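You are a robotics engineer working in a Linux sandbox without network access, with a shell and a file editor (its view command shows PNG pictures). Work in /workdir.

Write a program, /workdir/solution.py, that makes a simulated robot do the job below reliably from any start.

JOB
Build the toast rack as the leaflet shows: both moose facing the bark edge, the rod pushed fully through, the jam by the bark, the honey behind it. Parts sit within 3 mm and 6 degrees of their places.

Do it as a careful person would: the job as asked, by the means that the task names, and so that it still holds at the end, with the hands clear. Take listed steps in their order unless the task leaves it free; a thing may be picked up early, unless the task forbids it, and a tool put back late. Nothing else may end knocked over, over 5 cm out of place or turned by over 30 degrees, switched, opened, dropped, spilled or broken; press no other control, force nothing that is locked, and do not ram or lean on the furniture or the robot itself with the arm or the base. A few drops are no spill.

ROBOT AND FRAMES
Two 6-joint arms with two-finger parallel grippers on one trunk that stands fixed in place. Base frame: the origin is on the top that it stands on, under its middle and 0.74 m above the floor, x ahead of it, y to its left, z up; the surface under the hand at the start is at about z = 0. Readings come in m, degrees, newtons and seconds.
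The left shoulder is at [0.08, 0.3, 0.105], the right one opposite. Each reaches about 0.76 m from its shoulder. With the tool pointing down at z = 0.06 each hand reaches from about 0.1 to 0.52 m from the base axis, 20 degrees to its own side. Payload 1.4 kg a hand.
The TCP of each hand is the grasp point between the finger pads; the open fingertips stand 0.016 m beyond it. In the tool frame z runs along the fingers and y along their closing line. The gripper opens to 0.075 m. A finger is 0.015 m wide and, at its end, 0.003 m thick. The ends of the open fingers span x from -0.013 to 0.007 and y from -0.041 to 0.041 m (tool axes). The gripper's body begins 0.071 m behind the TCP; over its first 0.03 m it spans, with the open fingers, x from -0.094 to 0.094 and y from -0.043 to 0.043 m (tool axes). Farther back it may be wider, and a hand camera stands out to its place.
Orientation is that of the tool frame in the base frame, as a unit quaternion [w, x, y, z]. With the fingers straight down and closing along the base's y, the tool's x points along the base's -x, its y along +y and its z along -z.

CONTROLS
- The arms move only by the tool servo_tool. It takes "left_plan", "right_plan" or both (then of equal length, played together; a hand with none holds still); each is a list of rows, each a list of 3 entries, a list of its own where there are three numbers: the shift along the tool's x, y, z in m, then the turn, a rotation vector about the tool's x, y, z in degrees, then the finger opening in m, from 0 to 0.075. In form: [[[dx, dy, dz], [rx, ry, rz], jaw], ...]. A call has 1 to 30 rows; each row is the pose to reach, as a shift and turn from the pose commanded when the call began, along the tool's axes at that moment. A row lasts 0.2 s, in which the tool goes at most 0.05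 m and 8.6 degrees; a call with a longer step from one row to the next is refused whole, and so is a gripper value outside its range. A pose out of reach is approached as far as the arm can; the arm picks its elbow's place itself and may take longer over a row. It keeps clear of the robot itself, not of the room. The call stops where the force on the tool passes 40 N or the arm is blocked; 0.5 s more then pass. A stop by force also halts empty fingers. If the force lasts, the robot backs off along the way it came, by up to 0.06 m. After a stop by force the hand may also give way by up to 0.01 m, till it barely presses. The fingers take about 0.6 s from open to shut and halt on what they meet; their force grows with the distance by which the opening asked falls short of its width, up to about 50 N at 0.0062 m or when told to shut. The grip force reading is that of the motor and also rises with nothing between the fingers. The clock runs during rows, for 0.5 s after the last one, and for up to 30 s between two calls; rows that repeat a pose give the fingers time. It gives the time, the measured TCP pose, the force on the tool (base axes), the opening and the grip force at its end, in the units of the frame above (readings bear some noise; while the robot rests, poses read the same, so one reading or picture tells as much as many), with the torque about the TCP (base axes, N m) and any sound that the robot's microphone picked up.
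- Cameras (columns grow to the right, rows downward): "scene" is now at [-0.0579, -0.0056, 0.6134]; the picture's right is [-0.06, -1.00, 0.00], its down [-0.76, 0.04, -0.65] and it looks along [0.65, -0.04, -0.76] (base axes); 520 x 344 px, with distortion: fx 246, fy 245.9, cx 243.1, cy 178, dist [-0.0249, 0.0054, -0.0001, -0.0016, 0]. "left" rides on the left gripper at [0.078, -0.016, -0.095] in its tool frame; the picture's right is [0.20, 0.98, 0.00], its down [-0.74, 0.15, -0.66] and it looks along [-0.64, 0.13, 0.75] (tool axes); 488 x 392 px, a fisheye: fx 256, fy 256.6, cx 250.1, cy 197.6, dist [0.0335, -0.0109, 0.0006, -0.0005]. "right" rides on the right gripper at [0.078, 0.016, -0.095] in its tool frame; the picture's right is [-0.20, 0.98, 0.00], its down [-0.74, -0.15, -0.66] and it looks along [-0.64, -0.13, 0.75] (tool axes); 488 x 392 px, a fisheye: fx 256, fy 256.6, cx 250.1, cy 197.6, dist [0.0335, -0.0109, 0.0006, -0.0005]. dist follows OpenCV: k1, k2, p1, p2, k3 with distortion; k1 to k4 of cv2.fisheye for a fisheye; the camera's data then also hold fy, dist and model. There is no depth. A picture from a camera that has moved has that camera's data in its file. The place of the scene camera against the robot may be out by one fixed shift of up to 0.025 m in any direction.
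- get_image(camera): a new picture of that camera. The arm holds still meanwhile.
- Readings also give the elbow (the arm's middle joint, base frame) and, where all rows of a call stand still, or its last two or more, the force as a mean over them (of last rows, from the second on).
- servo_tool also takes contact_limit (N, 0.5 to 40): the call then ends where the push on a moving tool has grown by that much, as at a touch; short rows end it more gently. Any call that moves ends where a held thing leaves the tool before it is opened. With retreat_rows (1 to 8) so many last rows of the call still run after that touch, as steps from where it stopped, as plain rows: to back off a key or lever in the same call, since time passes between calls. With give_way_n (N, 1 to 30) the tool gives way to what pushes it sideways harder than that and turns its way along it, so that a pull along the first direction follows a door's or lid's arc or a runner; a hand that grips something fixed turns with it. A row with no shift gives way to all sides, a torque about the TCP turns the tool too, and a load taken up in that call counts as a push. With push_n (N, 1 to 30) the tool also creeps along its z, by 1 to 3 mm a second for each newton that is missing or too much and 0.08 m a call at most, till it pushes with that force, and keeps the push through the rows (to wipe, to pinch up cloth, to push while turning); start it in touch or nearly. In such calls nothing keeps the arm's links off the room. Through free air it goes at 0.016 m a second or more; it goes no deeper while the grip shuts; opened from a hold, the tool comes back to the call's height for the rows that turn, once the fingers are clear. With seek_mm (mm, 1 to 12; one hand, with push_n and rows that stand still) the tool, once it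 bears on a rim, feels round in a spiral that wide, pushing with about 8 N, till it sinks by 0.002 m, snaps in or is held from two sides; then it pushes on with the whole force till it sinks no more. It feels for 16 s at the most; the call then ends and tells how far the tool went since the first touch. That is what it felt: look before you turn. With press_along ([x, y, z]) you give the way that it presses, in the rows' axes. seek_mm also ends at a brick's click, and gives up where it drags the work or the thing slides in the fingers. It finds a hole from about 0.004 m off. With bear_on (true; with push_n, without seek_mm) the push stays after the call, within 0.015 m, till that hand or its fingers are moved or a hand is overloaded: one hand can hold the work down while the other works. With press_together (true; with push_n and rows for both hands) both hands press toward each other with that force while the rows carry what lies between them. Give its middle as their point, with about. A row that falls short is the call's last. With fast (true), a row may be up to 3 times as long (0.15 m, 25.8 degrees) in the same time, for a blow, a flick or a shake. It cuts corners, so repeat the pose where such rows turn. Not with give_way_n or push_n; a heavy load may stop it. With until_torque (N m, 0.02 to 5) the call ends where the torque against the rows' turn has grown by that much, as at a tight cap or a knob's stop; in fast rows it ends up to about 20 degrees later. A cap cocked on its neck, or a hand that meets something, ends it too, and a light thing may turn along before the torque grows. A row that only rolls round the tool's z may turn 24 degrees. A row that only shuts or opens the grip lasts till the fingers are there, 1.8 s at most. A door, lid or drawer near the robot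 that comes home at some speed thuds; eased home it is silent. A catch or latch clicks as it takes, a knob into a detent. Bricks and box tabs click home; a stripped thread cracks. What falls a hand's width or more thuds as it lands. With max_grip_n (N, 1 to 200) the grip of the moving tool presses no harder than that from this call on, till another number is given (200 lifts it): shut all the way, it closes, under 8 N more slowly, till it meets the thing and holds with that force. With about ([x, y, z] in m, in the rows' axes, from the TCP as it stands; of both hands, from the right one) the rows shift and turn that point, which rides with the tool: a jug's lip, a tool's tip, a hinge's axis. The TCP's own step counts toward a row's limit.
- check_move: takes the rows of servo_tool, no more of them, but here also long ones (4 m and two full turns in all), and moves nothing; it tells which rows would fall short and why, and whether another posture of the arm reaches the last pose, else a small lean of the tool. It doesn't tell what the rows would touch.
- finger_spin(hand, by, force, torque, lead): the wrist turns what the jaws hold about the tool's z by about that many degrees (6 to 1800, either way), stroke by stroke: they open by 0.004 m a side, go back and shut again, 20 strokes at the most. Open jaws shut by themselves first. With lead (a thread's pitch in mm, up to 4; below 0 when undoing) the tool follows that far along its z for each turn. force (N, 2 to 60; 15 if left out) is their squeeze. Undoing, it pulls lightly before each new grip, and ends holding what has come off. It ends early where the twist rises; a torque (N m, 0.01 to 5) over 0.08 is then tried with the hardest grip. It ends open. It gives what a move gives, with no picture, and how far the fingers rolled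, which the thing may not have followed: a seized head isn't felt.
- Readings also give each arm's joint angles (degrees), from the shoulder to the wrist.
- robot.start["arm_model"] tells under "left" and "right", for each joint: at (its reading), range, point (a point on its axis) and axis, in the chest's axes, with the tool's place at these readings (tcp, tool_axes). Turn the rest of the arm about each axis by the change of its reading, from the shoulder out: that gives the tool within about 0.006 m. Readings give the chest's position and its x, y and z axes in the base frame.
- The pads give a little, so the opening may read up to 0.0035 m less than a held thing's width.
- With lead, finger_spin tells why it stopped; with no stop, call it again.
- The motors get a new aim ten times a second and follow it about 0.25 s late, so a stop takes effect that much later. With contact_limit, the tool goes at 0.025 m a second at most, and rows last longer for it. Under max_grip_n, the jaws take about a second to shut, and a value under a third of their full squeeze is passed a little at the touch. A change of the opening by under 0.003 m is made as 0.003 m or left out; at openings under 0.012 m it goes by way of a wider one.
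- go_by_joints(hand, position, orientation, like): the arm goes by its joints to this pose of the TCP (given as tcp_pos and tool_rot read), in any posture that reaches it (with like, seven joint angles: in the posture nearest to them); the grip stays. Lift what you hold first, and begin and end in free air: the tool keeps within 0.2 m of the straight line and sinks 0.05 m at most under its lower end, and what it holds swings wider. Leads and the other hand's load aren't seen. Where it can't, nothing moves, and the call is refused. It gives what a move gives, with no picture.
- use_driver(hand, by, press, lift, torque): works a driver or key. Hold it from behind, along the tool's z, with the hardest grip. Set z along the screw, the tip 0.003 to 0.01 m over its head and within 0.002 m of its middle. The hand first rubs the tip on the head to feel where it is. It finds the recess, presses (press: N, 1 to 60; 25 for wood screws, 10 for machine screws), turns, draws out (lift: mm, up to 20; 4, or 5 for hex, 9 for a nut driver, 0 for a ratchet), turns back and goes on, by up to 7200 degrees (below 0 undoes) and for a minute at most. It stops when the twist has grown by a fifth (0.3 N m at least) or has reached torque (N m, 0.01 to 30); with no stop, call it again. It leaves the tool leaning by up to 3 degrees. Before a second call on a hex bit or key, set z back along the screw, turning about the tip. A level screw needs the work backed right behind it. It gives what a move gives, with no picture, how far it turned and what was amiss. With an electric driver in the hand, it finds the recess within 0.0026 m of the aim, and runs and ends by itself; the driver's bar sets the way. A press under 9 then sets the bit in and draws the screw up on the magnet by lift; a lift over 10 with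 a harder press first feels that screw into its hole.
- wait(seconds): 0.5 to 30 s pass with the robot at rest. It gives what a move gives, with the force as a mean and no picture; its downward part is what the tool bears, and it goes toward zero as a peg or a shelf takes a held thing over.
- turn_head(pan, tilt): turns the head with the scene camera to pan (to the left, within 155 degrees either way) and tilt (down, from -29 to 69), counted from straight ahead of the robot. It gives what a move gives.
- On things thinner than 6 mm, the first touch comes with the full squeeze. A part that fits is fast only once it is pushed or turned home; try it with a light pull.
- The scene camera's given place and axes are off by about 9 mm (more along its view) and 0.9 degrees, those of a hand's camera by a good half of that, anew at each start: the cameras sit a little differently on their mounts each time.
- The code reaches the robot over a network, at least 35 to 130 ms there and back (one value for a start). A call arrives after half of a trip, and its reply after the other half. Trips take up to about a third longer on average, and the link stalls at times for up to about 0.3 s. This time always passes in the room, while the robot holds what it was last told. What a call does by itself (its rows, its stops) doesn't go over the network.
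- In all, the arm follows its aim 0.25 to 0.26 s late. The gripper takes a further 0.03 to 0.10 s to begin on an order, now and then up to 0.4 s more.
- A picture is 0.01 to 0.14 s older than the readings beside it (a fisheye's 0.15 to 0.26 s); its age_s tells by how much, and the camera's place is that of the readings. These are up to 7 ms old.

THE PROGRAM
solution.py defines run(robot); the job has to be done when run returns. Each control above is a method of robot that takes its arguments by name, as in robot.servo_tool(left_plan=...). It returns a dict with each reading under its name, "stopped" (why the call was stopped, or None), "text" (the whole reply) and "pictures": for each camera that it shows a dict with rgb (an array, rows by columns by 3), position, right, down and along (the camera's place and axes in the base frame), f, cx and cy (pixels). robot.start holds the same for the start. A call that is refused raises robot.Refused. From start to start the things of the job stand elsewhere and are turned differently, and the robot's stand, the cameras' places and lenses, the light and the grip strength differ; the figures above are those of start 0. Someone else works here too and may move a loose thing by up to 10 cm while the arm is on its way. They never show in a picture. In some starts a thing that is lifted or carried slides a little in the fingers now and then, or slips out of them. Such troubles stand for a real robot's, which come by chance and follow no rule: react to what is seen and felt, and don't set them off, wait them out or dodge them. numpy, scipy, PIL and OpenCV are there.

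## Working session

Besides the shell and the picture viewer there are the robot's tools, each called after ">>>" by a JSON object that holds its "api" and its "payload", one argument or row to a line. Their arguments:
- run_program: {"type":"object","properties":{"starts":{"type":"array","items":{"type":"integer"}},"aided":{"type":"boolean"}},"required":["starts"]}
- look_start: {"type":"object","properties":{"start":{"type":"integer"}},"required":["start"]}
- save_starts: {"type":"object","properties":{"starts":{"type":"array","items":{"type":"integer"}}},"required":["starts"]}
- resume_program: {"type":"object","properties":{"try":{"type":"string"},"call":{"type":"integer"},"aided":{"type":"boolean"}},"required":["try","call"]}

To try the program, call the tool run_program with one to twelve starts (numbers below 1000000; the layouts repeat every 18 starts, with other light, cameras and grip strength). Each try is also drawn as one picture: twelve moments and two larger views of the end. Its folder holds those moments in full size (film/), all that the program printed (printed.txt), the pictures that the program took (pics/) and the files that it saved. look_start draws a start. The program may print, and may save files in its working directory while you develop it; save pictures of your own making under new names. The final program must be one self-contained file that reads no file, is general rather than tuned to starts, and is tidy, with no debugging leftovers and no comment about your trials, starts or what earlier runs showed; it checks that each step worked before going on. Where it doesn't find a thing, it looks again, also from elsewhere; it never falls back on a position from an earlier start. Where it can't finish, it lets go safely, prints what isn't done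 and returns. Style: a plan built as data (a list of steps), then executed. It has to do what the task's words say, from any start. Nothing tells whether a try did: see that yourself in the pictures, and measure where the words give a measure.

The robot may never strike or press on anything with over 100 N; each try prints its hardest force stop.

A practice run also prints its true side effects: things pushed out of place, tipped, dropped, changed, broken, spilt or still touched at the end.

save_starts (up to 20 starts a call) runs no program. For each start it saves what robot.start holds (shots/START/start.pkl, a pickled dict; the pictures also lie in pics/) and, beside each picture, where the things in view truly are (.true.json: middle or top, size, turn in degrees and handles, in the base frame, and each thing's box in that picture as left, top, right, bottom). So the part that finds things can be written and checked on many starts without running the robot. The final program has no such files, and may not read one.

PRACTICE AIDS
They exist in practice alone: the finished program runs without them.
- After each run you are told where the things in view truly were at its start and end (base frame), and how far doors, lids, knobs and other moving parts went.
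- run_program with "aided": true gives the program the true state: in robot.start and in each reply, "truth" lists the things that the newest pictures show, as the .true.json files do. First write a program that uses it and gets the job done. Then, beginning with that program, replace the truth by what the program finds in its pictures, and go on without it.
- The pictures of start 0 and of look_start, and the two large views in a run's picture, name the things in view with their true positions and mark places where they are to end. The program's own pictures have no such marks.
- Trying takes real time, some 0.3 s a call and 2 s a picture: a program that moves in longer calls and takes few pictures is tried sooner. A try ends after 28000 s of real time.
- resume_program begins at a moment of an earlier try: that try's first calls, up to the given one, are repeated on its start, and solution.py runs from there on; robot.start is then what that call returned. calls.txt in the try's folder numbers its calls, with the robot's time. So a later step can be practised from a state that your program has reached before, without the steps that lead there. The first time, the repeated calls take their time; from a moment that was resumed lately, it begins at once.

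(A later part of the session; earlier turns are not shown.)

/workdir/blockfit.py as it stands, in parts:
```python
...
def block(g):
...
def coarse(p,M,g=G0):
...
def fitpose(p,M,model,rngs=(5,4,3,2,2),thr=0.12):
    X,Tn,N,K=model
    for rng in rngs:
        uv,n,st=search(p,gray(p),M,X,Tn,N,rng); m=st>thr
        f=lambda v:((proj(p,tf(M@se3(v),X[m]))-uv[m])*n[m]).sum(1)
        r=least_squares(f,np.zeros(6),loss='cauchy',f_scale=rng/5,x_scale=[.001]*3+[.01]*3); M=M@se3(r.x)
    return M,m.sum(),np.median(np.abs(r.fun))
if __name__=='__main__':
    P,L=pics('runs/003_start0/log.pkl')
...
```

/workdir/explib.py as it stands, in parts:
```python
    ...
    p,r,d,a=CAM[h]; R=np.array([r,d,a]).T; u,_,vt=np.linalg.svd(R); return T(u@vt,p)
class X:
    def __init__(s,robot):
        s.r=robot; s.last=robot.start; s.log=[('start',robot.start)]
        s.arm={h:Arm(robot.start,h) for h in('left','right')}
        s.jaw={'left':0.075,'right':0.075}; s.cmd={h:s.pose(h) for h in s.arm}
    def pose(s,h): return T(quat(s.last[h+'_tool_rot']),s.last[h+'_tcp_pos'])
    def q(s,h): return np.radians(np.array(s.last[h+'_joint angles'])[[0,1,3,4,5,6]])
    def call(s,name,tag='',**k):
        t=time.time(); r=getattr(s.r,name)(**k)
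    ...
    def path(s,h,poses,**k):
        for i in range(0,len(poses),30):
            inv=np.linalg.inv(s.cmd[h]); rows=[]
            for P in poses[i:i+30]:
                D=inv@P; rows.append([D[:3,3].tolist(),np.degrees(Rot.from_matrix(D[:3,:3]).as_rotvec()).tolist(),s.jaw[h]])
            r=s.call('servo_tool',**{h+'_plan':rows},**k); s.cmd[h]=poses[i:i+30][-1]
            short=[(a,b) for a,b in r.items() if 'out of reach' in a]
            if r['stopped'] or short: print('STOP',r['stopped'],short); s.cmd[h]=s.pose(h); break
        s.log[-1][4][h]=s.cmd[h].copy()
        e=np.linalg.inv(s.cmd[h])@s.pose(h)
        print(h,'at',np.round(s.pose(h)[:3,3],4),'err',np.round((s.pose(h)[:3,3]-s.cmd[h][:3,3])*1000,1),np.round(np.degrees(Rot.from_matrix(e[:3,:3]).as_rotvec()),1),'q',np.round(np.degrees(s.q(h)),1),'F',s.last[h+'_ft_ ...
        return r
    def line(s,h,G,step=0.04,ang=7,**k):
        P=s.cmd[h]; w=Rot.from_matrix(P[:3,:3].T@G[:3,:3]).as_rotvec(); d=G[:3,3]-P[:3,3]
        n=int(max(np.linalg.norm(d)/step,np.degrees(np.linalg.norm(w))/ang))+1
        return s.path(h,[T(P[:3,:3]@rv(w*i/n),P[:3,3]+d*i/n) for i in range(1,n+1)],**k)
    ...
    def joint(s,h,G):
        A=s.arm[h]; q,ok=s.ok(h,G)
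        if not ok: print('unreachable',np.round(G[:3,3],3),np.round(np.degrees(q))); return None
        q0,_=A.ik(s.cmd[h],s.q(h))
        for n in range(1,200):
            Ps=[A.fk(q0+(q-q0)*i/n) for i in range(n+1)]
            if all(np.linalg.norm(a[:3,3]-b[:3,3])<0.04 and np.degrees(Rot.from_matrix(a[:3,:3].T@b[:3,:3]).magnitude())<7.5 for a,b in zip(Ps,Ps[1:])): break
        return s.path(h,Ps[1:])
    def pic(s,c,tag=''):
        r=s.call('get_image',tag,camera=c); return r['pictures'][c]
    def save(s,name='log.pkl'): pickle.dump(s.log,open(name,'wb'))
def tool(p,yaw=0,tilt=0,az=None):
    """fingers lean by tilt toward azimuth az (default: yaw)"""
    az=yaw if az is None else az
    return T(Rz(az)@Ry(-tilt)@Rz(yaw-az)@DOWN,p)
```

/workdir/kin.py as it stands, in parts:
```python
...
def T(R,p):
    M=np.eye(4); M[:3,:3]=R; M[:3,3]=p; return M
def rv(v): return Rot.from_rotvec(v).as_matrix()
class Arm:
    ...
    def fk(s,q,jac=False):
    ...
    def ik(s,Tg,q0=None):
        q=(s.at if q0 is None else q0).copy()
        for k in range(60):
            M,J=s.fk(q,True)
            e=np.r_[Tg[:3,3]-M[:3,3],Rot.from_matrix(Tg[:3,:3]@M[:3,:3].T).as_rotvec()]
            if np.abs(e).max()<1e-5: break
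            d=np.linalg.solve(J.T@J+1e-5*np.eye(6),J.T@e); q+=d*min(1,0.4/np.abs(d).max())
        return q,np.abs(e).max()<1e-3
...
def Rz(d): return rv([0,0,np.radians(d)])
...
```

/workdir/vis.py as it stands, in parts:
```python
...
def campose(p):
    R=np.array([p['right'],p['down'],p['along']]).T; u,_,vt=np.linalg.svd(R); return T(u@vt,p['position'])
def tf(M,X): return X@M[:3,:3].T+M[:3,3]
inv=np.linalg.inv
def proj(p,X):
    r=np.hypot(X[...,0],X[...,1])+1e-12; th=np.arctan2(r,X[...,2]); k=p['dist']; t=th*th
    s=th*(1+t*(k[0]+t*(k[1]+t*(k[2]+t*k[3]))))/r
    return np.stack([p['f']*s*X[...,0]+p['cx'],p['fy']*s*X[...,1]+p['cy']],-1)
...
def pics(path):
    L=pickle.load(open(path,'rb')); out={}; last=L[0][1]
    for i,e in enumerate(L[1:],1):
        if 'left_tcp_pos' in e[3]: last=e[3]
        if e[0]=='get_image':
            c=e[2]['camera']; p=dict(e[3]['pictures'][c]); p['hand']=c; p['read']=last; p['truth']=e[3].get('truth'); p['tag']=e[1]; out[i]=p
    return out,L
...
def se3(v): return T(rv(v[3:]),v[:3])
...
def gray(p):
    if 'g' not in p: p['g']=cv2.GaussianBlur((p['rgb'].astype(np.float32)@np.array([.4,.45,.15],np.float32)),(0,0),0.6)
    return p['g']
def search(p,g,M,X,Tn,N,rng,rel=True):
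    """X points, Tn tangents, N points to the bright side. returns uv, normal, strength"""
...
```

```bash
cd /workdir; cat > calfit0.py <<'E'
from blockfit import *
import sys
G=np.array([-42.5,26,40.8,6.9,1,-97.5,-28,30,22.05,-59,61,-132.5,132.5])/1000
def doit(run):
    P,L=pics(run+'/log.pkl')
    t=[t for t in L[0][1]['truth'] if 'block' in t['name']][0]
    B=T(Rz(t['yaw']),t['centre'][:2]+[0.034]); out=[]
    for i,p in P.items():
        if p['tag']=='jaw': continue
        M,v=coarse(p,inv(campose(p))@B,G)
        best=None
        for dx in(-0.026,0,0.026):
            try: M1,n,e=fitpose(p,M@se3([dx,0,0,0,0,0]),block(G))
            except Exception: continue
            X,Tn,N,K=block(G); uv,nn,st=search(p,gray(p),M1,X,Tn,N,2); r=((proj(p,tf(M1,X))-uv)*nn).sum(1); n=((st>0.12)&(abs(r)<0.6)).sum()
            if best is None or n>best[1]: best=(M1,n,e)
        X,Tn,N,K=block(G); uv,nn,st=search(p,gray(p),best[0],X,Tn,N,2); r=((proj(p,tf(best[0],X))-uv)*nn).sum(1); m=(st>0.12)&(abs(r)<1)
        out.append(dict(i=i,hand=p['hand'],M=best[0],n=best[1],e=best[2],C=campose(p),X=X[m],uv=uv[m],nn=nn[m],q=p['read'][p['hand']+'_joint angles'],p={k:p[k] for k in('f','fy','cx','cy','dist')}))
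    print([(o['i'],int(o['n'])) for o in out])
    pickle.dump((B,L[0][1],out),open(run+'/cal.pkl','wb'))
for r in sys.argv[1:]: doit(r)
E
time python3 calfit0.py runs/004_start0 runs/004_start4
cat > calfit1.py <<'E'
from vis import *
import sys
from explib import camT
def grav(A,q):
    # crude gravity torques
    M=np.eye(4); ax=[];pt=[];Ms=[]
    for i in range(6):
        ax.append(M[:3,:3]@A.ax[i]); pt.append(M[:3,:3]@A.pt[i]+M[:3,3])
        R=rv(A.ax[i]*(q[i]-A.at[i])); M=M@T(R,A.pt[i]-R@A.pt[i])
    M=M@A.T0
    ms=[(1,(pt[1]+pt[2])/2,1.2),(2,(pt[2]+pt[3])/2,1.0),(3,pt[4],0.45),(4,pt[5],0.35),(5,M[:3,3]-M[:3,2]*0.1,0.7)]
    return np.array([sum(ax[j]@np.cross(c-pt[j],[0,0,-9.81*m]) for k,c,m in ms if k>=j) for j in range(6)])
for run in sys.argv[1:]:
  B,st,out=pickle.load(open(run+'/cal.pkl','rb'))
  for h in('left','right'):
    A=Arm(st,h); O=[o for o in out if o['hand']==h and o['n']>150]
    # camera mount as given
    K=[inv(A.fk(np.radians(np.array(o['q'])[A.idx])))@o['C'] for o in O]
    K0=T(Rot.from_matrix([k[:3,:3] for k in K]).mean().as_matrix(),np.mean([k[:3,3] for k in K],0))
    print(run,h,len(O),'mount',K0[:3,3]*1000,K0[:3,:3].T.round(4).tolist())
    for o in O: o['qq']=A.ik(o['C']@inv(K0),np.radians(np.array(o['q'])[A.idx]))[0]; o['tau']=grav(A,o['qq'])
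    for name,use in [('off',[0]),('off+flex',[0,1]),('off+sign',[0,2]),('off+flex+sign',[0,1,2]),('off+gain',[0,3]),('off+sincos',[0,4,5]),('all',[0,1,2,3])]:
        def cam(v,o):
            F=[np.ones(6),o['tau'],np.tanh(o['tau']/0.05),o['qq']-A.at,np.sin(o['qq']),np.cos(o['qq'])]
            dq=sum(v[9+6*k:15+6*k]*F[u] for k,u in enumerate(use))
            return A.fk(o['qq']+dq)@K0@se3(v[:6])
        def f(v):
            Bv=B@se3([v[6],v[7],0,0,0,v[8]])
            r=[((proj(o['p'],tf(inv(cam(v,o))@Bv,o['X']))-o['uv'])*o['nn']).sum(1)[::3]*0.3 for o in O]
            return np.concatenate(r+[v[:3]/0.005,v[3:6]/0.01,v[6:8]/0.0003,v[8:9]/0.005,v[9:]/0.05])
        r=least_squares(f,np.zeros(9+6*len(use)),x_scale='jac'); v=r.x
        Bv=B@se3([v[6],v[7],0,0,0,v[8]])
        E=np.array([np.r_[(cam(v,o)@o['M'])[:3,3]-Bv[:3,3],Rot.from_matrix((cam(v,o)@o['M'])[:3,:3]@Bv[:3,:3].T).as_rotvec()] for o in O])
        print('  ',name.ljust(14),'px %.2f'%(np.sqrt(np.mean(r.fun[:-len(v)]**2))/0.3),'mm',(E[:,:3].std(0)*1000).round(2),'deg',np.degrees(E[:,3:].std(0)).round(2),'cam',(v[:3]*1000).round(1),np.degrees(v[3:6]).round(2))
        if name in('off','all','off+flex'): print('        ',np.degrees(v[9:]).round(2))
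E
sed -i '1i from kin import *' explib.py; time python3 calfit1.py runs/004_start0 runs/004_start4
```

```text
[(16, 261), (18, 220), (20, 189), (22, 245), (24, 259), (26, 259), (28, 212), (30, 202), (32, 259), (34, 247), (36, 221), (38, 229), (40, 256), (42, 257), (44, 212), (46, 254), (48, 257), (50, 248), (52, 260), (54, 246), (56, 187), (58, 254), (60, 261), (62, 247), (64, 260), (66, 244), (69, 254), (88, 256), (107, 254), (126, 251), (140, 257), (142, 266), (144, 235), (146, 261), (148, 254), (150, 262), (152, 191), (154, 186), (156, 264), (158, 241), (160, 243), (162, 205), (164, 221), (166, 268), (168, 244), (170, 195), (172, 211), (174, 210), (176, 230), (178, 215), (180, 220), (182, 225), (184, 246), (186, 257), (188, 212), (190, 226), (193, 246), (212, 245), (231, 242), (250, 244)]
[(16, 259), (18, 201), (20, 250), (22, 255), (24, 265), (26, 264), (28, 192), (30, 261), (32, 228), (34, 243), (36, 262), (38, 244), (40, 212), (42, 164), (44, 260), (46, 208), (48, 162), (50, 266), (52, 268), (54, 262), (56, 236), (58, 168), (60, 193), (62, 222), (64, 259), (66, 256), (69, 239), (88, 238), (107, 241), (126, 244), (140, 255), (142, 263), (144, 231), (146, 208), (148, 253), (150, 218), (152, 249), (154, 260), (156, 192), (158, 233), (160, 202), (162, 154), (164, 203), (166, 226), (168, 238), (170, 225), (172, 193), (174, 228), (176, 240), (178, 234), (180, 245), (182, 257), (184, 255), (186, 258), (188, 254), (190, 258), (193, 213), (212, 216), (231, 216), (250, 217)]
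runs/004_start0 left 30 mount [ 78.2613 -16.1349 -96.3207] [[0.2026, 0.9793, -0.0002], [-0.7386, 0.1527, -0.6566], [-0.6429, 0.1332, 0.7542]]
   off            px 1.03 mm [1.07 1.16 1.05] deg [0.25 0.25 0.35] cam [ -4.8  -0.2 -11.9] [0.   0.03 0.11]
         [ 0.29  0.98 -0.32  0.66  2.83  2.15]
   off+flex       px 0.98 mm [1.2  1.12 0.82] deg [0.19 0.21 0.35] cam [ -3.8  -1.5 -11.6] [-0.06 -0.18 -0.1 ]
         [ 0.29  1.65 -1.14  1.07  2.88  2.    0.   -0.04  0.01  0.32 -0.04  1.76]
   off+sign       px 1.01 mm [1.08 1.14 1.08] deg [0.24 0.28 0.38] cam [ -5.   -0.3 -11.9] [0.01 0.03 0.12]
   off+flex+sign  px 0.97 mm [1.23 1.1  0.83] deg [0.19 0.23 0.35] cam [ -3.8  -1.7 -11.7] [-0.12 -0.19 -0.11]
   off+gain       px 0.86 mm [0.71 0.92 0.57] deg [0.23 0.25 0.36] cam [ -3.8  -0.5 -12.6] [-0.16 -0.24 -0.15]
   off+sincos     px 0.80 mm [0.59 0.85 0.6 ] deg [0.27 0.28 0.34] cam [ -3.7  -1.4 -12.2] [-0.25 -0.25 -0.17]
   all            px 0.82 mm [0.74 0.85 0.71] deg [0.25 0.26 0.36] cam [ -3.8  -1.4 -11.4] [-0.16 -0.23 -0.14]
         [ 1.12 -0.52  0.62  0.83  2.9   1.95  0.    0.32 -0.54  0.31  0.47 -2.51  0.   -0.52  0.62  0.36 -0.15  0.36 -1.05 -3.3  -0.29 -0.84 -0.43 -0.04]
runs/004_start0 right 30 mount [ 78.0196  16.6785 -94.67  ] [[-0.2032, 0.9791, -0.0], [-0.7383, -0.1532, -0.6569], [-0.6432, -0.1334, 0.754]]
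   off            px 0.90 mm [1.02 0.91 0.88] deg [0.21 0.24 0.4 ] cam [-4.5  5.5 -6.4] [-0.91  0.33  0.3 ]
         [ 1.22  0.3  -0.05 -1.49  1.19 -2.83]
   off+flex       px 0.84 mm [0.9  0.89 0.68] deg [0.2  0.21 0.31] cam [-3.3  5.8 -5.1] [-0.55  0.11  0.08]
         [ 1.23 -1.07  0.91 -1.97  1.17 -2.78  0.    0.1  -0.05  0.25  0.57  0.57]
   off+sign       px 0.89 mm [0.94 0.9  0.88] deg [0.21 0.23 0.42] cam [-4.4  5.2 -6.2] [-0.91  0.3   0.27]
   off+flex+sign  px 0.82 mm [0.8  0.89 0.66] deg [0.2  0.23 0.31] cam [-3.2  6.  -5.3] [-0.58  0.09  0.05]
   off+gain       px 0.81 mm [0.79 0.84 0.62] deg [0.22 0.21 0.29] cam [-3.   3.9 -3.3] [-0.77  0.09  0.05]
   off+sincos     px 0.79 mm [0.74 0.83 0.65] deg [0.26 0.24 0.3 ] cam [-3.   2.8 -2.8] [-0.86  0.1   0.04]
   all            px 0.79 mm [0.75 0.83 0.61] deg [0.22 0.22 0.3 ] cam [-3.   3.9 -3.5] [-0.78  0.06  0.02]
         [ 1.25  0.41  0.15 -2.06  1.1  -2.74  0.   -0.16  0.05 -0.02 -0.02  2.46  0.    0.41  0.15  0.35  0.05 -0.4  -0.06  1.4  -0.42 -0.7  -0.72 -0.14]
runs/004_start4 left 30 mount [ 78.2274 -16.301  -96.1024] [[0.2039, 0.979, -0.0006], [-0.7389, 0.1535, -0.6561], [-0.6422, 0.1342, 0.7547]]
   off            px 4.36 mm [1.67 7.69 2.03] deg [0.41 0.6  0.25] cam [2.3 2.4 7.6] [ 0.73 -0.35 -0.35]
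         [-1.35  1.06 -0.83  2.95  0.67 -1.03]
   off+flex       px 4.25 mm [1.95 7.6  1.62] deg [0.6  0.81 0.48] cam [ 1.7  0.7 11.6] [ 1.69 -0.17 -0.18]
         [ -1.3    2.58 -14.12   5.33   0.68  -0.98  -0.    -0.09   2.04  -1.32   1.76   1.65]
   off+sign       px 4.33 mm [1.62 7.63 2.13] deg [0.42 0.55 0.61] cam [2.1 3.3 7.3] [ 0.7  -0.37 -0.38]
   off+flex+sign  px 4.17 mm [1.99 7.43 1.7 ] deg [0.55 0.84 0.71] cam [ 2.6 -1.  12.3] [ 1.67 -0.17 -0.22]
   off+gain       px 4.29 mm [1.32 7.77 2.14] deg [0.47 0.72 0.52] cam [2.5 1.7 8.1] [ 0.69 -0.49 -0.47]
   off+sincos     px 4.15 mm [1.74 7.36 1.75] deg [0.53 0.78 0.86] cam [1.8 4.2 8.5] [ 1.05 -0.24 -0.36]
   all            px 4.10 mm [1.64 7.36 1.9 ] deg [0.57 0.97 0.86] cam [ 3.8 -0.7 11.2] [ 1.35 -0.44 -0.47]
         [  0.71   3.11  -7.19   6.2    0.52  -1.39  -0.    -0.46   1.76  -1.95   3.51 -10.15   0.     3.11  -7.19   0.28  -0.44   1.59  -1.68   2.3    0.45  -0.74  -0.72   0.23]
runs/004_start4 right 30 mount [ 77.9083  16.5261 -94.4616] [[-0.2019, 0.9794, -0.0009], [-0.7393, -0.153, -0.6557], [-0.6424, -0.1318, 0.755]]
   off            px 2.85 mm [1.14 4.32 1.41] deg [0.43 0.23 0.27] cam [1.9 2.5 6.7] [-1.14 -0.18 -0.26]
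         [-0.7  -0.3   1.15 -1.13 -0.84 -0.93]
   off+flex       px 2.71 mm [1.46 4.02 1.65] deg [0.38 0.42 0.48] cam [1.4 6.6 4.1] [-1.1  -0.03 -0.08]
         [-0.58  1.38 -3.49  0.37 -0.6  -0.38  0.   -0.05  0.65 -1.49 -1.19  8.57]
   off+sign       px 2.67 mm [1.41 3.84 1.19] deg [0.41 0.45 0.98] cam [-0.3  4.2  6.7] [-0.84  0.11  0.12]
   off+flex+sign  px 2.60 mm [1.43 3.71 1.47] deg [0.35 0.45 0.99] cam [0.9 7.7 3.7] [-1.04  0.07  0.05]
   off+gain       px 2.68 mm [1.29 3.95 1.35] deg [0.44 0.41 0.67] cam [1.3 2.7 8.6] [-0.91 -0.1  -0.14]
   off+sincos     px 2.59 mm [1.48 3.74 1.33] deg [0.4  0.52 0.89] cam [ 1.4  2.4 10.3] [-0.68 -0.05 -0.05]
   all            px 2.49 mm [1.51 3.54 1.47] deg [0.49 0.3  0.94] cam [1.  4.1 9. ] [-1.4   0.26  0.22]
         [ 0.44  0.71 -2.15  0.11 -0.41  0.14  0.   -0.08  0.68 -1.48 -3.1  -6.64 -0.    0.71 -2.15  1.01  0.02  2.26 -0.97 -0.37 -0.77 -1.06 -2.67 -0.12]
real	0m36.548s
user	0m36.342s
sys	0m0.298s

real	0m36.216s
user	1m6.201s
sys	0m0.136s
```

```bash
cd /workdir; cat > calfit2.py <<'E'
from vis import *
import sys
from calg import grav
for run in sys.argv[1:]:
  B,st,out=pickle.load(open(run+'/cal.pkl','rb')); L=pickle.load(open(run+'/log.pkl','rb'))
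  for h in('left','right'):
    A=Arm(st,h); O=[o for o in out if o['hand']==h and o['n']>150]
    K=[inv(A.fk(np.radians(np.array(o['q'])[A.idx])))@o['C'] for o in O]
    K0=T(Rot.from_matrix([k[:3,:3] for k in K]).mean().as_matrix(),np.mean([k[:3,3] for k in K],0))
    for o in O:
        o['qq']=A.ik(o['C']@inv(K0),np.radians(np.array(o['q'])[A.idx]))[0]; o['tau']=grav(A,o['qq'])
        b=np.zeros(6); qp=None
        for e in L[1:o['i']]:
            if h+'_joint angles' in e[3]:
                q=np.array(e[3][h+'_joint angles'])[A.idx]
                if qp is not None: b=np.clip(b+(q-qp)/0.5,-1,1)
                qp=q
        o['b']=b
    for name,use in [('off',[0]),('off',[0]),('off+back',[0,6]),('off+flex+back',[0,1,6]),('off+gain+back',[0,3,6]),('off+sign+back',[0,2,6])]:
        def cam(v,o):
            F=[np.ones(6),o['tau'],np.tanh(o['tau']/0.05),o['qq']-A.at,np.sin(o['qq']),np.cos(o['qq']),o['b']]
            dq=sum(v[9+6*k:15+6*k]*F[u] for k,u in enumerate(use))
            return A.fk(o['qq']+dq)@K0@se3(v[:6])
        def f(v):
            Bv=B@se3([v[6],v[7],0,0,0,v[8]])
            r=[((proj(o['p'],tf(inv(cam(v,o))@Bv,o['X']))-o['uv'])*o['nn']).sum(1)[::3]*0.3 for o in O]
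            return np.concatenate(r+[v[:3]/0.008,v[3:6]/0.01,v[6:8]/0.0003,v[8:9]/0.005,v[9:]/0.05])
        r=least_squares(f,np.zeros(9+6*len(use)),x_scale='jac'); v=r.x
        Bv=B@se3([v[6],v[7],0,0,0,v[8]])
        E=np.array([np.r_[(cam(v,o)@o['M'])[:3,3]-Bv[:3,3],Rot.from_matrix((cam(v,o)@o['M'])[:3,:3]@Bv[:3,:3].T).as_rotvec()] for o in O])
        print(run[-6:],h,len(O),name.ljust(14),'px %.2f'%(np.sqrt(np.mean(r.fun[:-len(v)]**2))/0.3),'mm',(E[:,:3].std(0)*1000).round(2),'deg',np.degrees(E[:,3:].std(0)).round(2),'cam',(v[:3]*1000).round(1),np.degrees(v[3:6]).round(2))
        if len(use)>1: print('        ',np.degrees(v[9:]).round(2))
        O=[o for o,e in zip(O,E) if np.abs(e[:3]).max()<0.012]
E
python3 - <<'E'
s=open('/workdir/calfit1.py').read()
open('/workdir/calg.py','w').write("from vis import *\n"+s[s.index('def grav'):s.index('for run in')])
E
python3 calfit2.py runs/004_start0 runs/004_start4
```

```text
start0 left 30 off            px 1.03 mm [1.08 1.16 1.05] deg [0.25 0.25 0.35] cam [ -5.   -0.2 -12. ] [0.   0.09 0.05]
start0 left 30 off            px 1.03 mm [1.08 1.16 1.05] deg [0.25 0.25 0.35] cam [ -5.   -0.2 -12. ] [0.   0.09 0.05]
start0 left 30 off+back       px 0.86 mm [0.87 1.02 1.  ] deg [0.22 0.23 0.27] cam [ -4.8   0.3 -12.5] [ 0.09 -0.   -0.03]
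         [ 0.27  1.41 -0.79  0.85  2.86  2.06 -0.18 -0.1   0.   -0.04 -0.06 -0.3 ]
start0 left 30 off+flex+back  px 0.81 mm [0.88 0.98 0.76] deg [0.19 0.26 0.26] cam [ -4.    0.4 -13.1] [-0.03 -0.24 -0.24]
         [ 0.27  2.3  -0.89  1.03  2.97  1.97  0.   -0.07 -0.06  0.15 -0.6   0.52 -0.19 -0.04 -0.01 -0.04 -0.1  -0.31]
start0 left 30 off+gain+back  px 0.76 mm [0.58 0.83 0.56] deg [0.19 0.28 0.31] cam [ -4.    1.2 -14.1] [-0.06 -0.2  -0.2 ]
         [ 0.92  1.76 -0.94  0.67  2.94  1.77 -0.82 -1.02 -0.36 -0.06  0.19  0.19 -0.13 -0.04  0.   -0.03 -0.09 -0.36]
start0 left 30 off+sign+back  px 0.84 mm [0.87 0.98 1.  ] deg [0.23 0.25 0.3 ] cam [ -4.9   0.8 -12.6] [ 0.12 -0.04 -0.06]
         [ 0.24  0.73 -0.4   0.73  2.88  2.05 -0.    0.73 -0.4   0.14 -0.11  0.11 -0.19 -0.09  0.01 -0.05 -0.09 -0.28]
start0 right 30 off            px 0.90 mm [1.02 0.91 0.88] deg [0.21 0.24 0.4 ] cam [-4.7  5.6 -6.4] [-0.91  0.38  0.25]
start0 right 30 off            px 0.90 mm [1.02 0.91 0.88] deg [0.21 0.24 0.4 ] cam [-4.7  5.6 -6.4] [-0.91  0.38  0.25]
start0 right 30 off+back       px 0.79 mm [0.91 0.76 0.77] deg [0.23 0.25 0.23] cam [-4.5  5.4 -6.5] [-0.92  0.33  0.21]
         [ 1.21  0.32 -0.02 -1.57  1.16 -2.83 -0.08 -0.02 -0.04  0.02 -0.08 -0.3 ]
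start0 right 30 off+flex+back  px 0.73 mm [0.78 0.77 0.6 ] deg [0.2  0.22 0.21] cam [-3.2  5.1 -5.1] [-0.6   0.1  -0.02]
         [ 1.2  -1.21  1.29 -2.17  1.11 -2.85 -0.    0.1  -0.1   0.39  0.75 -1.35 -0.08 -0.04 -0.03  0.04 -0.08 -0.34]
start0 right 30 off+gain+back  px 0.70 mm [0.7  0.75 0.53] deg [0.2  0.22 0.23] cam [-3.1  4.2 -4.1] [-0.82  0.1  -0.01]
         [ 1.01 -0.36  0.47 -1.69  1.17 -2.76  0.31  0.25 -0.38 -0.72 -0.38  0.08 -0.11 -0.04 -0.02  0.05 -0.1  -0.28]
start0 right 30 off+sign+back  px 0.76 mm [0.78 0.73 0.76] deg [0.24 0.24 0.33] cam [-4.1  5.2 -6.5] [-0.94  0.25  0.13]
         [ 1.2   0.07  0.1  -2.07  1.1  -2.9  -0.    0.07  0.1   0.36  0.09 -0.31 -0.09 -0.01 -0.04  0.05 -0.08 -0.34]
start4 left 30 off            px 4.36 mm [1.67 7.69 2.03] deg [0.41 0.61 0.25] cam [2.4 2.4 7.6] [ 0.74 -0.38 -0.32]
start4 left 27 off            px 1.80 mm [1.56 1.91 2.17] deg [0.18 0.24 0.18] cam [ 0.2 -0.6  7.5] [0.15 0.01 0.04]
start4 left 27 off+back       px 1.65 mm [1.63 1.89 2.29] deg [0.23 0.29 0.21] cam [-0.4 -0.8  6.8] [0.08 0.04 0.08]
         [-1.45  2.93 -2.87  4.43  0.85 -0.85 -0.16 -0.04  0.06 -0.13  0.08 -0.03]
start4 left 27 off+flex+back  px 1.33 mm [1.7  1.8  1.32] deg [0.29 0.48 0.32] cam [-1.4 -4.6  9.1] [-0.11  0.21  0.25]
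         [-1.74  4.6  -8.33  5.33  0.6  -0.95  0.   -0.25  0.79  0.18  0.08  1.39 -0.24 -0.04 -0.   -0.09 -0.1   0.03]
start4 left 27 off+gain+back  px 1.02 mm [1.3  1.16 1.11] deg [0.32 0.65 0.67] cam [-0.   0.   3.2] [-0.48 -0.18 -0.08]
         [ 0.97  4.18 -3.56  4.1   0.66 -1.49 -2.22 -3.19 -0.42 -0.29  0.09  0.27 -0.08 -0.07 -0.03 -0.06  0.01 -0.01]
start4 left 27 off+sign+back  px 1.58 mm [1.53 1.78 2.22] deg [0.26 0.32 0.29] cam [-1.  -2.   7.4] [-0.01  0.17  0.2 ]
         [-1.56  1.28 -1.34  4.13  0.75 -0.81  0.    1.28 -1.34  0.23  0.02  0.13 -0.2  -0.06  0.05 -0.1   0.03  0.05]
start4 right 30 off            px 2.85 mm [1.15 4.32 1.41] deg [0.43 0.23 0.27] cam [2.  2.5 6.7] [-1.14 -0.2  -0.25]
start4 right 29 off            px 0.78 mm [0.9  0.72 0.7 ] deg [0.15 0.16 0.23] cam [-0.1  7.8  6.9] [-0.48  0.02 -0.05]
start4 right 29 off+back       px 0.68 mm [0.81 0.64 0.58] deg [0.13 0.16 0.16] cam [0.1 7.8 6.3] [-0.59  0.03 -0.04]
         [-0.09  0.91 -0.21 -0.55 -0.19 -1.45 -0.13 -0.02  0.02  0.04 -0.13 -0.2 ]
start4 right 29 off+flex+back  px 0.67 mm [0.82 0.66 0.57] deg [0.11 0.17 0.16] cam [0.4 8.4 6.5] [-0.46 -0.02 -0.08]
         [-0.06  0.62 -0.8  -0.5  -0.13 -1.38 -0.    0.03  0.12 -0.09 -0.07 -0.43 -0.13 -0.04  0.02  0.04 -0.13 -0.22]
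start4 right 29 off+gain+back  px 0.64 mm [0.73 0.63 0.53] deg [0.11 0.16 0.14] cam [0.4 7.9 6.7] [-0.52 -0.03 -0.09]
         [-0.32  0.53  0.29 -0.88 -0.1  -1.35  0.31 -0.01 -0.27 -0.17  0.16 -0.03 -0.15 -0.04  0.03  0.03 -0.14 -0.16]
start4 right 29 off+sign+back  px 0.68 mm [0.8  0.65 0.58] deg [0.13 0.16 0.18] cam [0.2 7.7 6.2] [-0.61  0.02 -0.06]
         [-0.1   0.45 -0.1  -0.13 -0.22 -1.51  0.    0.45 -0.1  -0.44  0.01 -0.12 -0.14 -0.02  0.02  0.04 -0.13 -0.21]
```

```bash
cd /workdir; python3 - <<'E'
from vis import *
P,L=pics('runs/004_start4/log.pkl')
o=[]
for i,p in P.items():
    if p['tag']=='jaw':
        im=p['rgb'][120:392,40:460,::-1]; im=(255*(im/255.)**0.55).astype(np.uint8); im=cv2.resize(im,None,fx=1.5,fy=1.5,interpolation=cv2.INTER_CUBIC)
        cv2.putText(im,f"{p['hand']} {p['read'][p['hand']+'_finger_gap']}",(5,25),0,0.8,(0,255,255),2); o.append(im)
o=[o[k] for k in(0,2,3,5,7,9)]
cv2.imwrite('v/a.png',np.vstack([np.hstack(o[r*3:r*3+3]) for r in range(2)]))
E
grep -v '^left at\|^right at' runs/004_start4/printed.txt
```

```text
0.075 0.1
0.0499 0.1
0.0251 0.0
0.0059 0.1
0.0 45.9
0.075 0.0
0.0499 0.0
0.0251 0.0
0.0059 0.1
0.0 45.9
```

View /workdir/v/a.png

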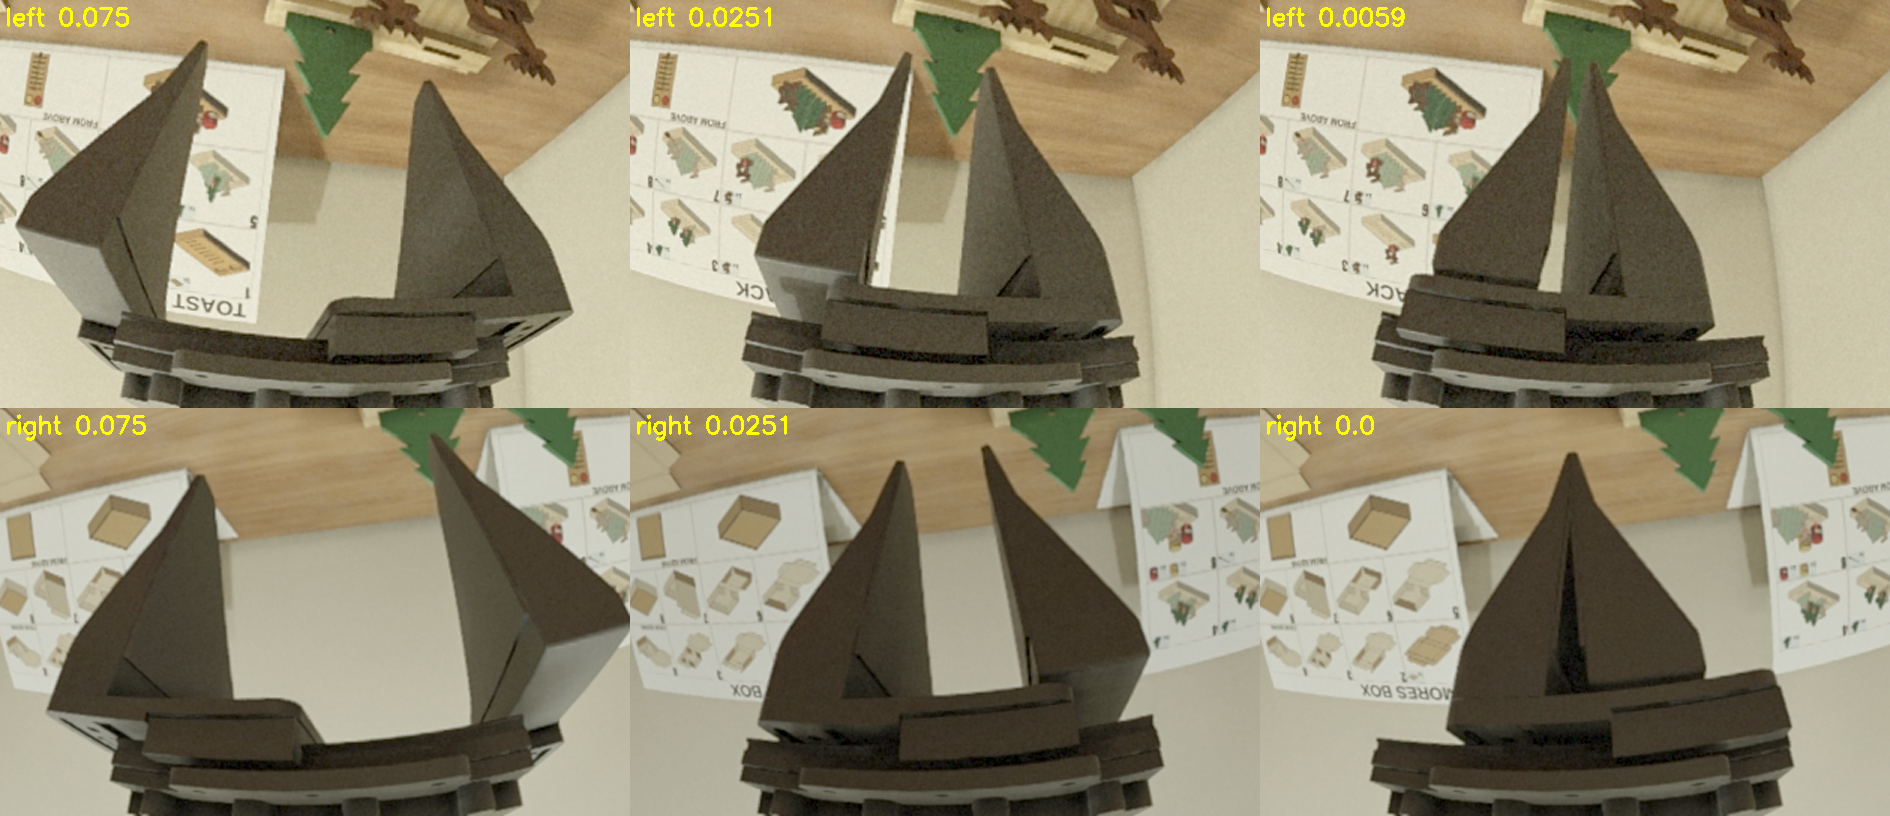

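```bash
cd /workdir; cat >> explib.py <<'E'
OFF0={'left':np.radians([0.29,0.98,-0.32,0.66,2.83,2.15]),'right':np.radians([1.22,0.3,-0.05,-1.49,1.19,-2.83])}
def toread(x,h,G):
    A=x.arm[h]; q,ok=A.ik(G,x.q(h)); return A.fk(q-OFF0[h])
def thing(x,name,near=None):
    c=[t for t in x.last['truth'] if name in t['name']]
    return c[0] if near is None else min(c,key=lambda t:np.linalg.norm(np.array(t['centre'][:2])-near))
E
sed -i "s/^        print(h,'at',/        if s.verbose: print(h,'at',/; s/^class X:/class X:\n    verbose=False/" explib.py
cat > e3.py <<'E'
def run(robot):
    x=X(robot); tr=robot.start['truth']
    def find(n,y): return min([t for t in tr if n in t['name']],key=lambda t:abs(t['centre'][1]-y))
    try:
        for h,sg in(('left',1),('right',-1)):
            p=x.pose(h)[:3,3]
            x.line(h,tool([p[0],p[1],0.22],0,20))
            x.joint(h,tool([0.28,sg*0.3,0.22],0,20))
        # front views
        for h,sg in(('left',1),('right',-1)):
            for G in [tool([0.28,sg*0.24,0.16],0,35),tool([0.29,sg*0.23,0.14],0,50),tool([0.29,sg*0.34,0.14],0,50),tool([0.33,sg*0.28,0.17],0,45),tool([0.38,sg*0.24,0.18],0,40),tool([0.38,sg*0.33,0.18],0,40),tool([0.28,sg*0.3,0.22],0,20)]:
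                x.joint(h,G); x.pic(h,'front')
        for G in [tool([0.27,-0.28,0.10],0,10),tool([0.25,-0.3,0.10],90,0),tool([0.25,-0.3,0.07],90,0),tool([0.25,-0.26,0.09],-90,0),tool([0.28,-0.3,0.22],0,20)]:
            x.line('right',T(x.cmd['right'][:3,:3],np.r_[x.cmd['right'][:2,3],0.15])); x.line('right',T(G[:3,:3],np.r_[G[:2,3],0.15])); x.line('right',G); x.pic('right','rod')
        for h,o,sg,n,y,dx,z,tilt in [('left','right',1,'moose end',0.35,0.005,0.075,20),('right','left',-1,'small fir',-0.33,0.0,0.080,20),('left','right',1,'tall fir',0.24,0.0,0.11,20)]:
            t=find(n,y); yaw=t['yaw'] if h=='left' else t['yaw']+180; c=np.array(t['centre']); c[2]=z; c-=Rz(yaw)[:,0]*dx
            G=tool(c,yaw,tilt); x.jaw[h]=0.03
            x.joint(h,toread(x,h,tool(c+[-0.03,0,0.11],yaw,25,yaw*0.3)))
            x.line(h,toread(x,h,T(G[:3,:3],c+[0,0,0.035]-G[:3,2]*0.01))); x.pic(h,'pre')
            x.line(h,toread(x,h,G)); x.pic(h,'at')
            x.jaw[h]=0.0; r=x.path(h,[x.cmd[h]]*4); x.pic(h,'shut'); print(n,'shut',r[h+'_finger_gap'],r[h+'_finger_force'],r[h+'_ft_force'],thing(x,n,c[:2]))
            r=x.line(h,toread(x,h,T(G[:3,:3],c+[0,0,0.022])),step=0.005); x.pic(h,'lift'); print('lift',r[h+'_finger_gap'],r[h+'_ft_force'],thing(x,n,c[:2]))
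            x.line(h,toread(x,h,tool(c+[-0.03,0,0.11],yaw,25,yaw*0.3)))
            x.joint(h,toread(x,h,tool([0.3,sg*0.07,0.2],0,20))); x.pic(h,'held')
            for G2 in [tool([0.3,-sg*0.02,0.22],sg*90,65),tool([0.27,-sg*0.02,0.22],sg*70,60),tool([0.3,-sg*0.02,0.27],sg*90,70),tool([0.23,-sg*0.02,0.26],sg*50,65)]:
                if x.joint(o,G2): x.pic(o,'other')
            x.joint(o,tool([0.28,-sg*0.3,0.22],0,20))
            x.joint(h,toread(x,h,tool(c+[-0.03,0,0.11],yaw,25,yaw*0.3)))
            x.line(h,toread(x,h,T(G[:3,:3],c+[0,0,0.022]))); x.pic(h,'back')
            r=x.line(h,toread(x,h,G),step=0.004); x.pic(h,'down'); print('down',r['stopped'],r[h+'_ft_force'],thing(x,n,c[:2]))
            x.jaw[h]=0.03; x.path(h,[x.cmd[h]]*3)
            x.line(h,toread(x,h,T(G[:3,:3],c+[0,0,0.035]-G[:3,2]*0.01)));x.line(h,toread(x,h,tool(c+[-0.03,0,0.11],yaw,25,yaw*0.3))); x.pic(h,'after')
            x.jaw[h]=0.075; x.joint(h,tool([0.28,sg*0.3,0.22],0,20))
    finally: x.save()
E
cat kin.py explib.py e3.py | grep -v '^from kin' > solution.py
```

```text
(no output)
```

>>> {"api": "run_program", "payload": {
  "starts": [0],
  "aided": true
}}

```text
start 0: the program ran to its end; ended at 169 s after 145 calls; force stops 0; side effects: none; picture: runs/005_start0/film.png
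truly, at the start (base frame, m): slotted maple block middle [0.34, -0.002, 0.017], turned -85.0 degrees; moose end panel middle [0.346, 0.351, 0.065], turned -87.0 degrees; small fir divider middle [0.34, -0.219, 0.058], turned -86.0 degrees; medium fir divider middle [0.425, -0.214, 0.068], turned -86.0 degrees; tall fir divider middle [0.437, 0.24, 0.078], turned -87.0 degrees; medium fir divider middle [0.432, -0.33, 0.068], turned -86.0 degrees; small fir divider middle [0.347, -0.335, 0.058], turned -86.0 degrees; moose end panel middle [0.352, 0.236, 0.065], turned -87.0 degrees; brass tie rod middle [0.244, -0.284, 0.027], turned -86.0 degrees; mini jam jar middle [0.177, 0.186, 0.025], turned -101.0 degrees; mini honey jar middle [0.299, 0.381, 0.035], turned -130.0 degrees; moose parts board middle [0.344, 0.293, 0.013], turned -87.0 degrees; fir parts board middle [0.339, -0.278, 0.014], turned -86.0 degrees; leaflet middle [0.597, 0.001, 0.133], turned -91.0 degrees; cracker pack middle [0.28, -0.637, 0.011], turned -88.0 degrees; marshmallow pack middle [0.18, -0.653, 0.012], turned -94.0 degrees
truly, at the end (base frame, m): slotted maple block middle [0.34, -0.002, 0.017], turned -85.0 degrees; moose end panel middle [0.347, 0.359, 0.073], turned -87.0 degrees; small fir divider middle [0.338, -0.22, 0.058], turned -87.0 degrees; medium fir divider middle [0.422, -0.215, 0.068], turned -86.0 degrees; tall fir divider middle [0.437, 0.25, 0.086], turned -88.0 degrees; medium fir divider middle [0.429, -0.331, 0.068], turned -87.0 degrees; small fir divider middle [0.343, -0.335, 0.058], turned -87.0 degrees; moose end panel middle [0.353, 0.236, 0.065], turned -87.0 degrees; brass tie rod middle [0.241, -0.283, 0.027], turned -87.0 degrees; mini jam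 jar middle [0.177, 0.186, 0.025], turned -101.0 degrees; mini honey jar middle [0.3, 0.381, 0.035], turned -131.0 degrees; moose parts board middle [0.345, 0.293, 0.013], turned -87.0 degrees; fir parts board middle [0.336, -0.278, 0.014], turned -87.0 degrees; cracker pack middle [0.28, -0.637, 0.011], turned -88.0 degrees; marshmallow pack middle [0.18, -0.653, 0.012], turned -94.0 degrees
moose end shut 0.0052 49.7 [0.8, -0.2, 0.8] {'name': 'moose end panel', 'centre': [0.347, 0.351, 0.065], 'size': [0.08, 0.006, 0.104], 'yaw': -88.0, 'tilt': 1, 'foot_top_z': [0.013, 0.117]}
lift 0.0052 [0.5, -0.4, -0.9] {'name': 'moose end panel', 'centre': [0.348, 0.351, 0.085], 'size': [0.08, 0.006, 0.104], 'yaw': -88.0, 'tilt': 1, 'foot_top_z': [0.032, 0.137]}
down None [-1.3, 3.3, 29.0] {'name': 'moose end panel', 'centre': [0.347, 0.35, 0.077], 'size': [0.08, 0.006, 0.104], 'yaw': -88.0, 'tilt': 4, 'foot_top_z': [0.022, 0.131]}
small fir shut 0.0056 49.4 [-0.4, -2.0, 0.3] {'name': 'small fir divider', 'centre': [0.342, -0.335, 0.059], 'size': [0.08, 0.006, 0.092], 'yaw': -87.0, 'tilt': 2, 'foot_top_z': [0.013, 0.105]}
lift 0.0056 [-1.0, -1.1, 0.8] {'name': 'small fir divider', 'centre': [0.341, -0.335, 0.08], 'size': [0.08, 0.006, 0.092], 'yaw': -87.0, 'tilt': 1, 'foot_top_z': [0.034, 0.126]}
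down None [-0.1, -2.1, 24.0] {'name': 'small fir divider', 'centre': [0.339, -0.336, 0.072], 'size': [0.08, 0.006, 0.092], 'yaw': -88.0, 'tilt': 2, 'foot_top_z': [0.026, 0.118]}
tall fir shut 0.0056 49.8 [1.2, 1.3, 1.9] {'name': 'tall fir divider', 'centre': [0.438, 0.24, 0.078], 'size': [0.08, 0.006, 0.132], 'yaw': -88.0, 'tilt': 0, 'foot_top_z': [0.012, 0.144]}
lift 0.0056 [-2.5, 0.1, -1.8] {'name': 'tall fir divider', 'centre': [0.438, 0.239, 0.1], 'size': [0.08, 0.006, 0.132], 'yaw': -88.0, 'tilt': 1, 'foot_top_z': [0.034, 0.166]}
down None [-1.6, 1.9, 23.4] {'name': 'tall fir divider', 'centre': [0.437, 0.237, 0.091], 'size': [0.08, 0.006, 0.132], 'yaw': -88.0, 'tilt': 2, 'foot_top_z': [0.024, 0.158]}
```

```bash
cd /workdir; cat > sheet.py <<'E'
from vis import *
import sys
def sheet(run,tags,out,cols=4,ids=None,s=1,gam=0.7):
    P,L=pics(run+'/log.pkl'); o=[]
    for i,p in P.items():
        if (ids and i in ids) or (not ids and p['tag'] in tags):
            im=np.ascontiguousarray(p['rgb'][::-1,::-1,::-1]); im=(255*(im/255.)**gam).astype(np.uint8); im=cv2.resize(im,None,fx=s,fy=s,interpolation=cv2.INTER_CUBIC)
            cv2.putText(im,f"{i} {p['tag']}",(5,25),0,0.7,(0,255,255),2); o.append(im)
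    while len(o)%cols: o.append(o[0]*0)
    cv2.imwrite(out,np.vstack([np.hstack(o[r*cols:r*cols+cols]) for r in range(len(o)//cols)]))
if __name__=='__main__': sheet(sys.argv[1],sys.argv[2].split(','),sys.argv[3])
E
python3 sheet.py runs/005_start0 other v/a.png; python3 sheet.py runs/005_start0 pre,shut,lift,held v/b.png
```

```text
(no output)
```

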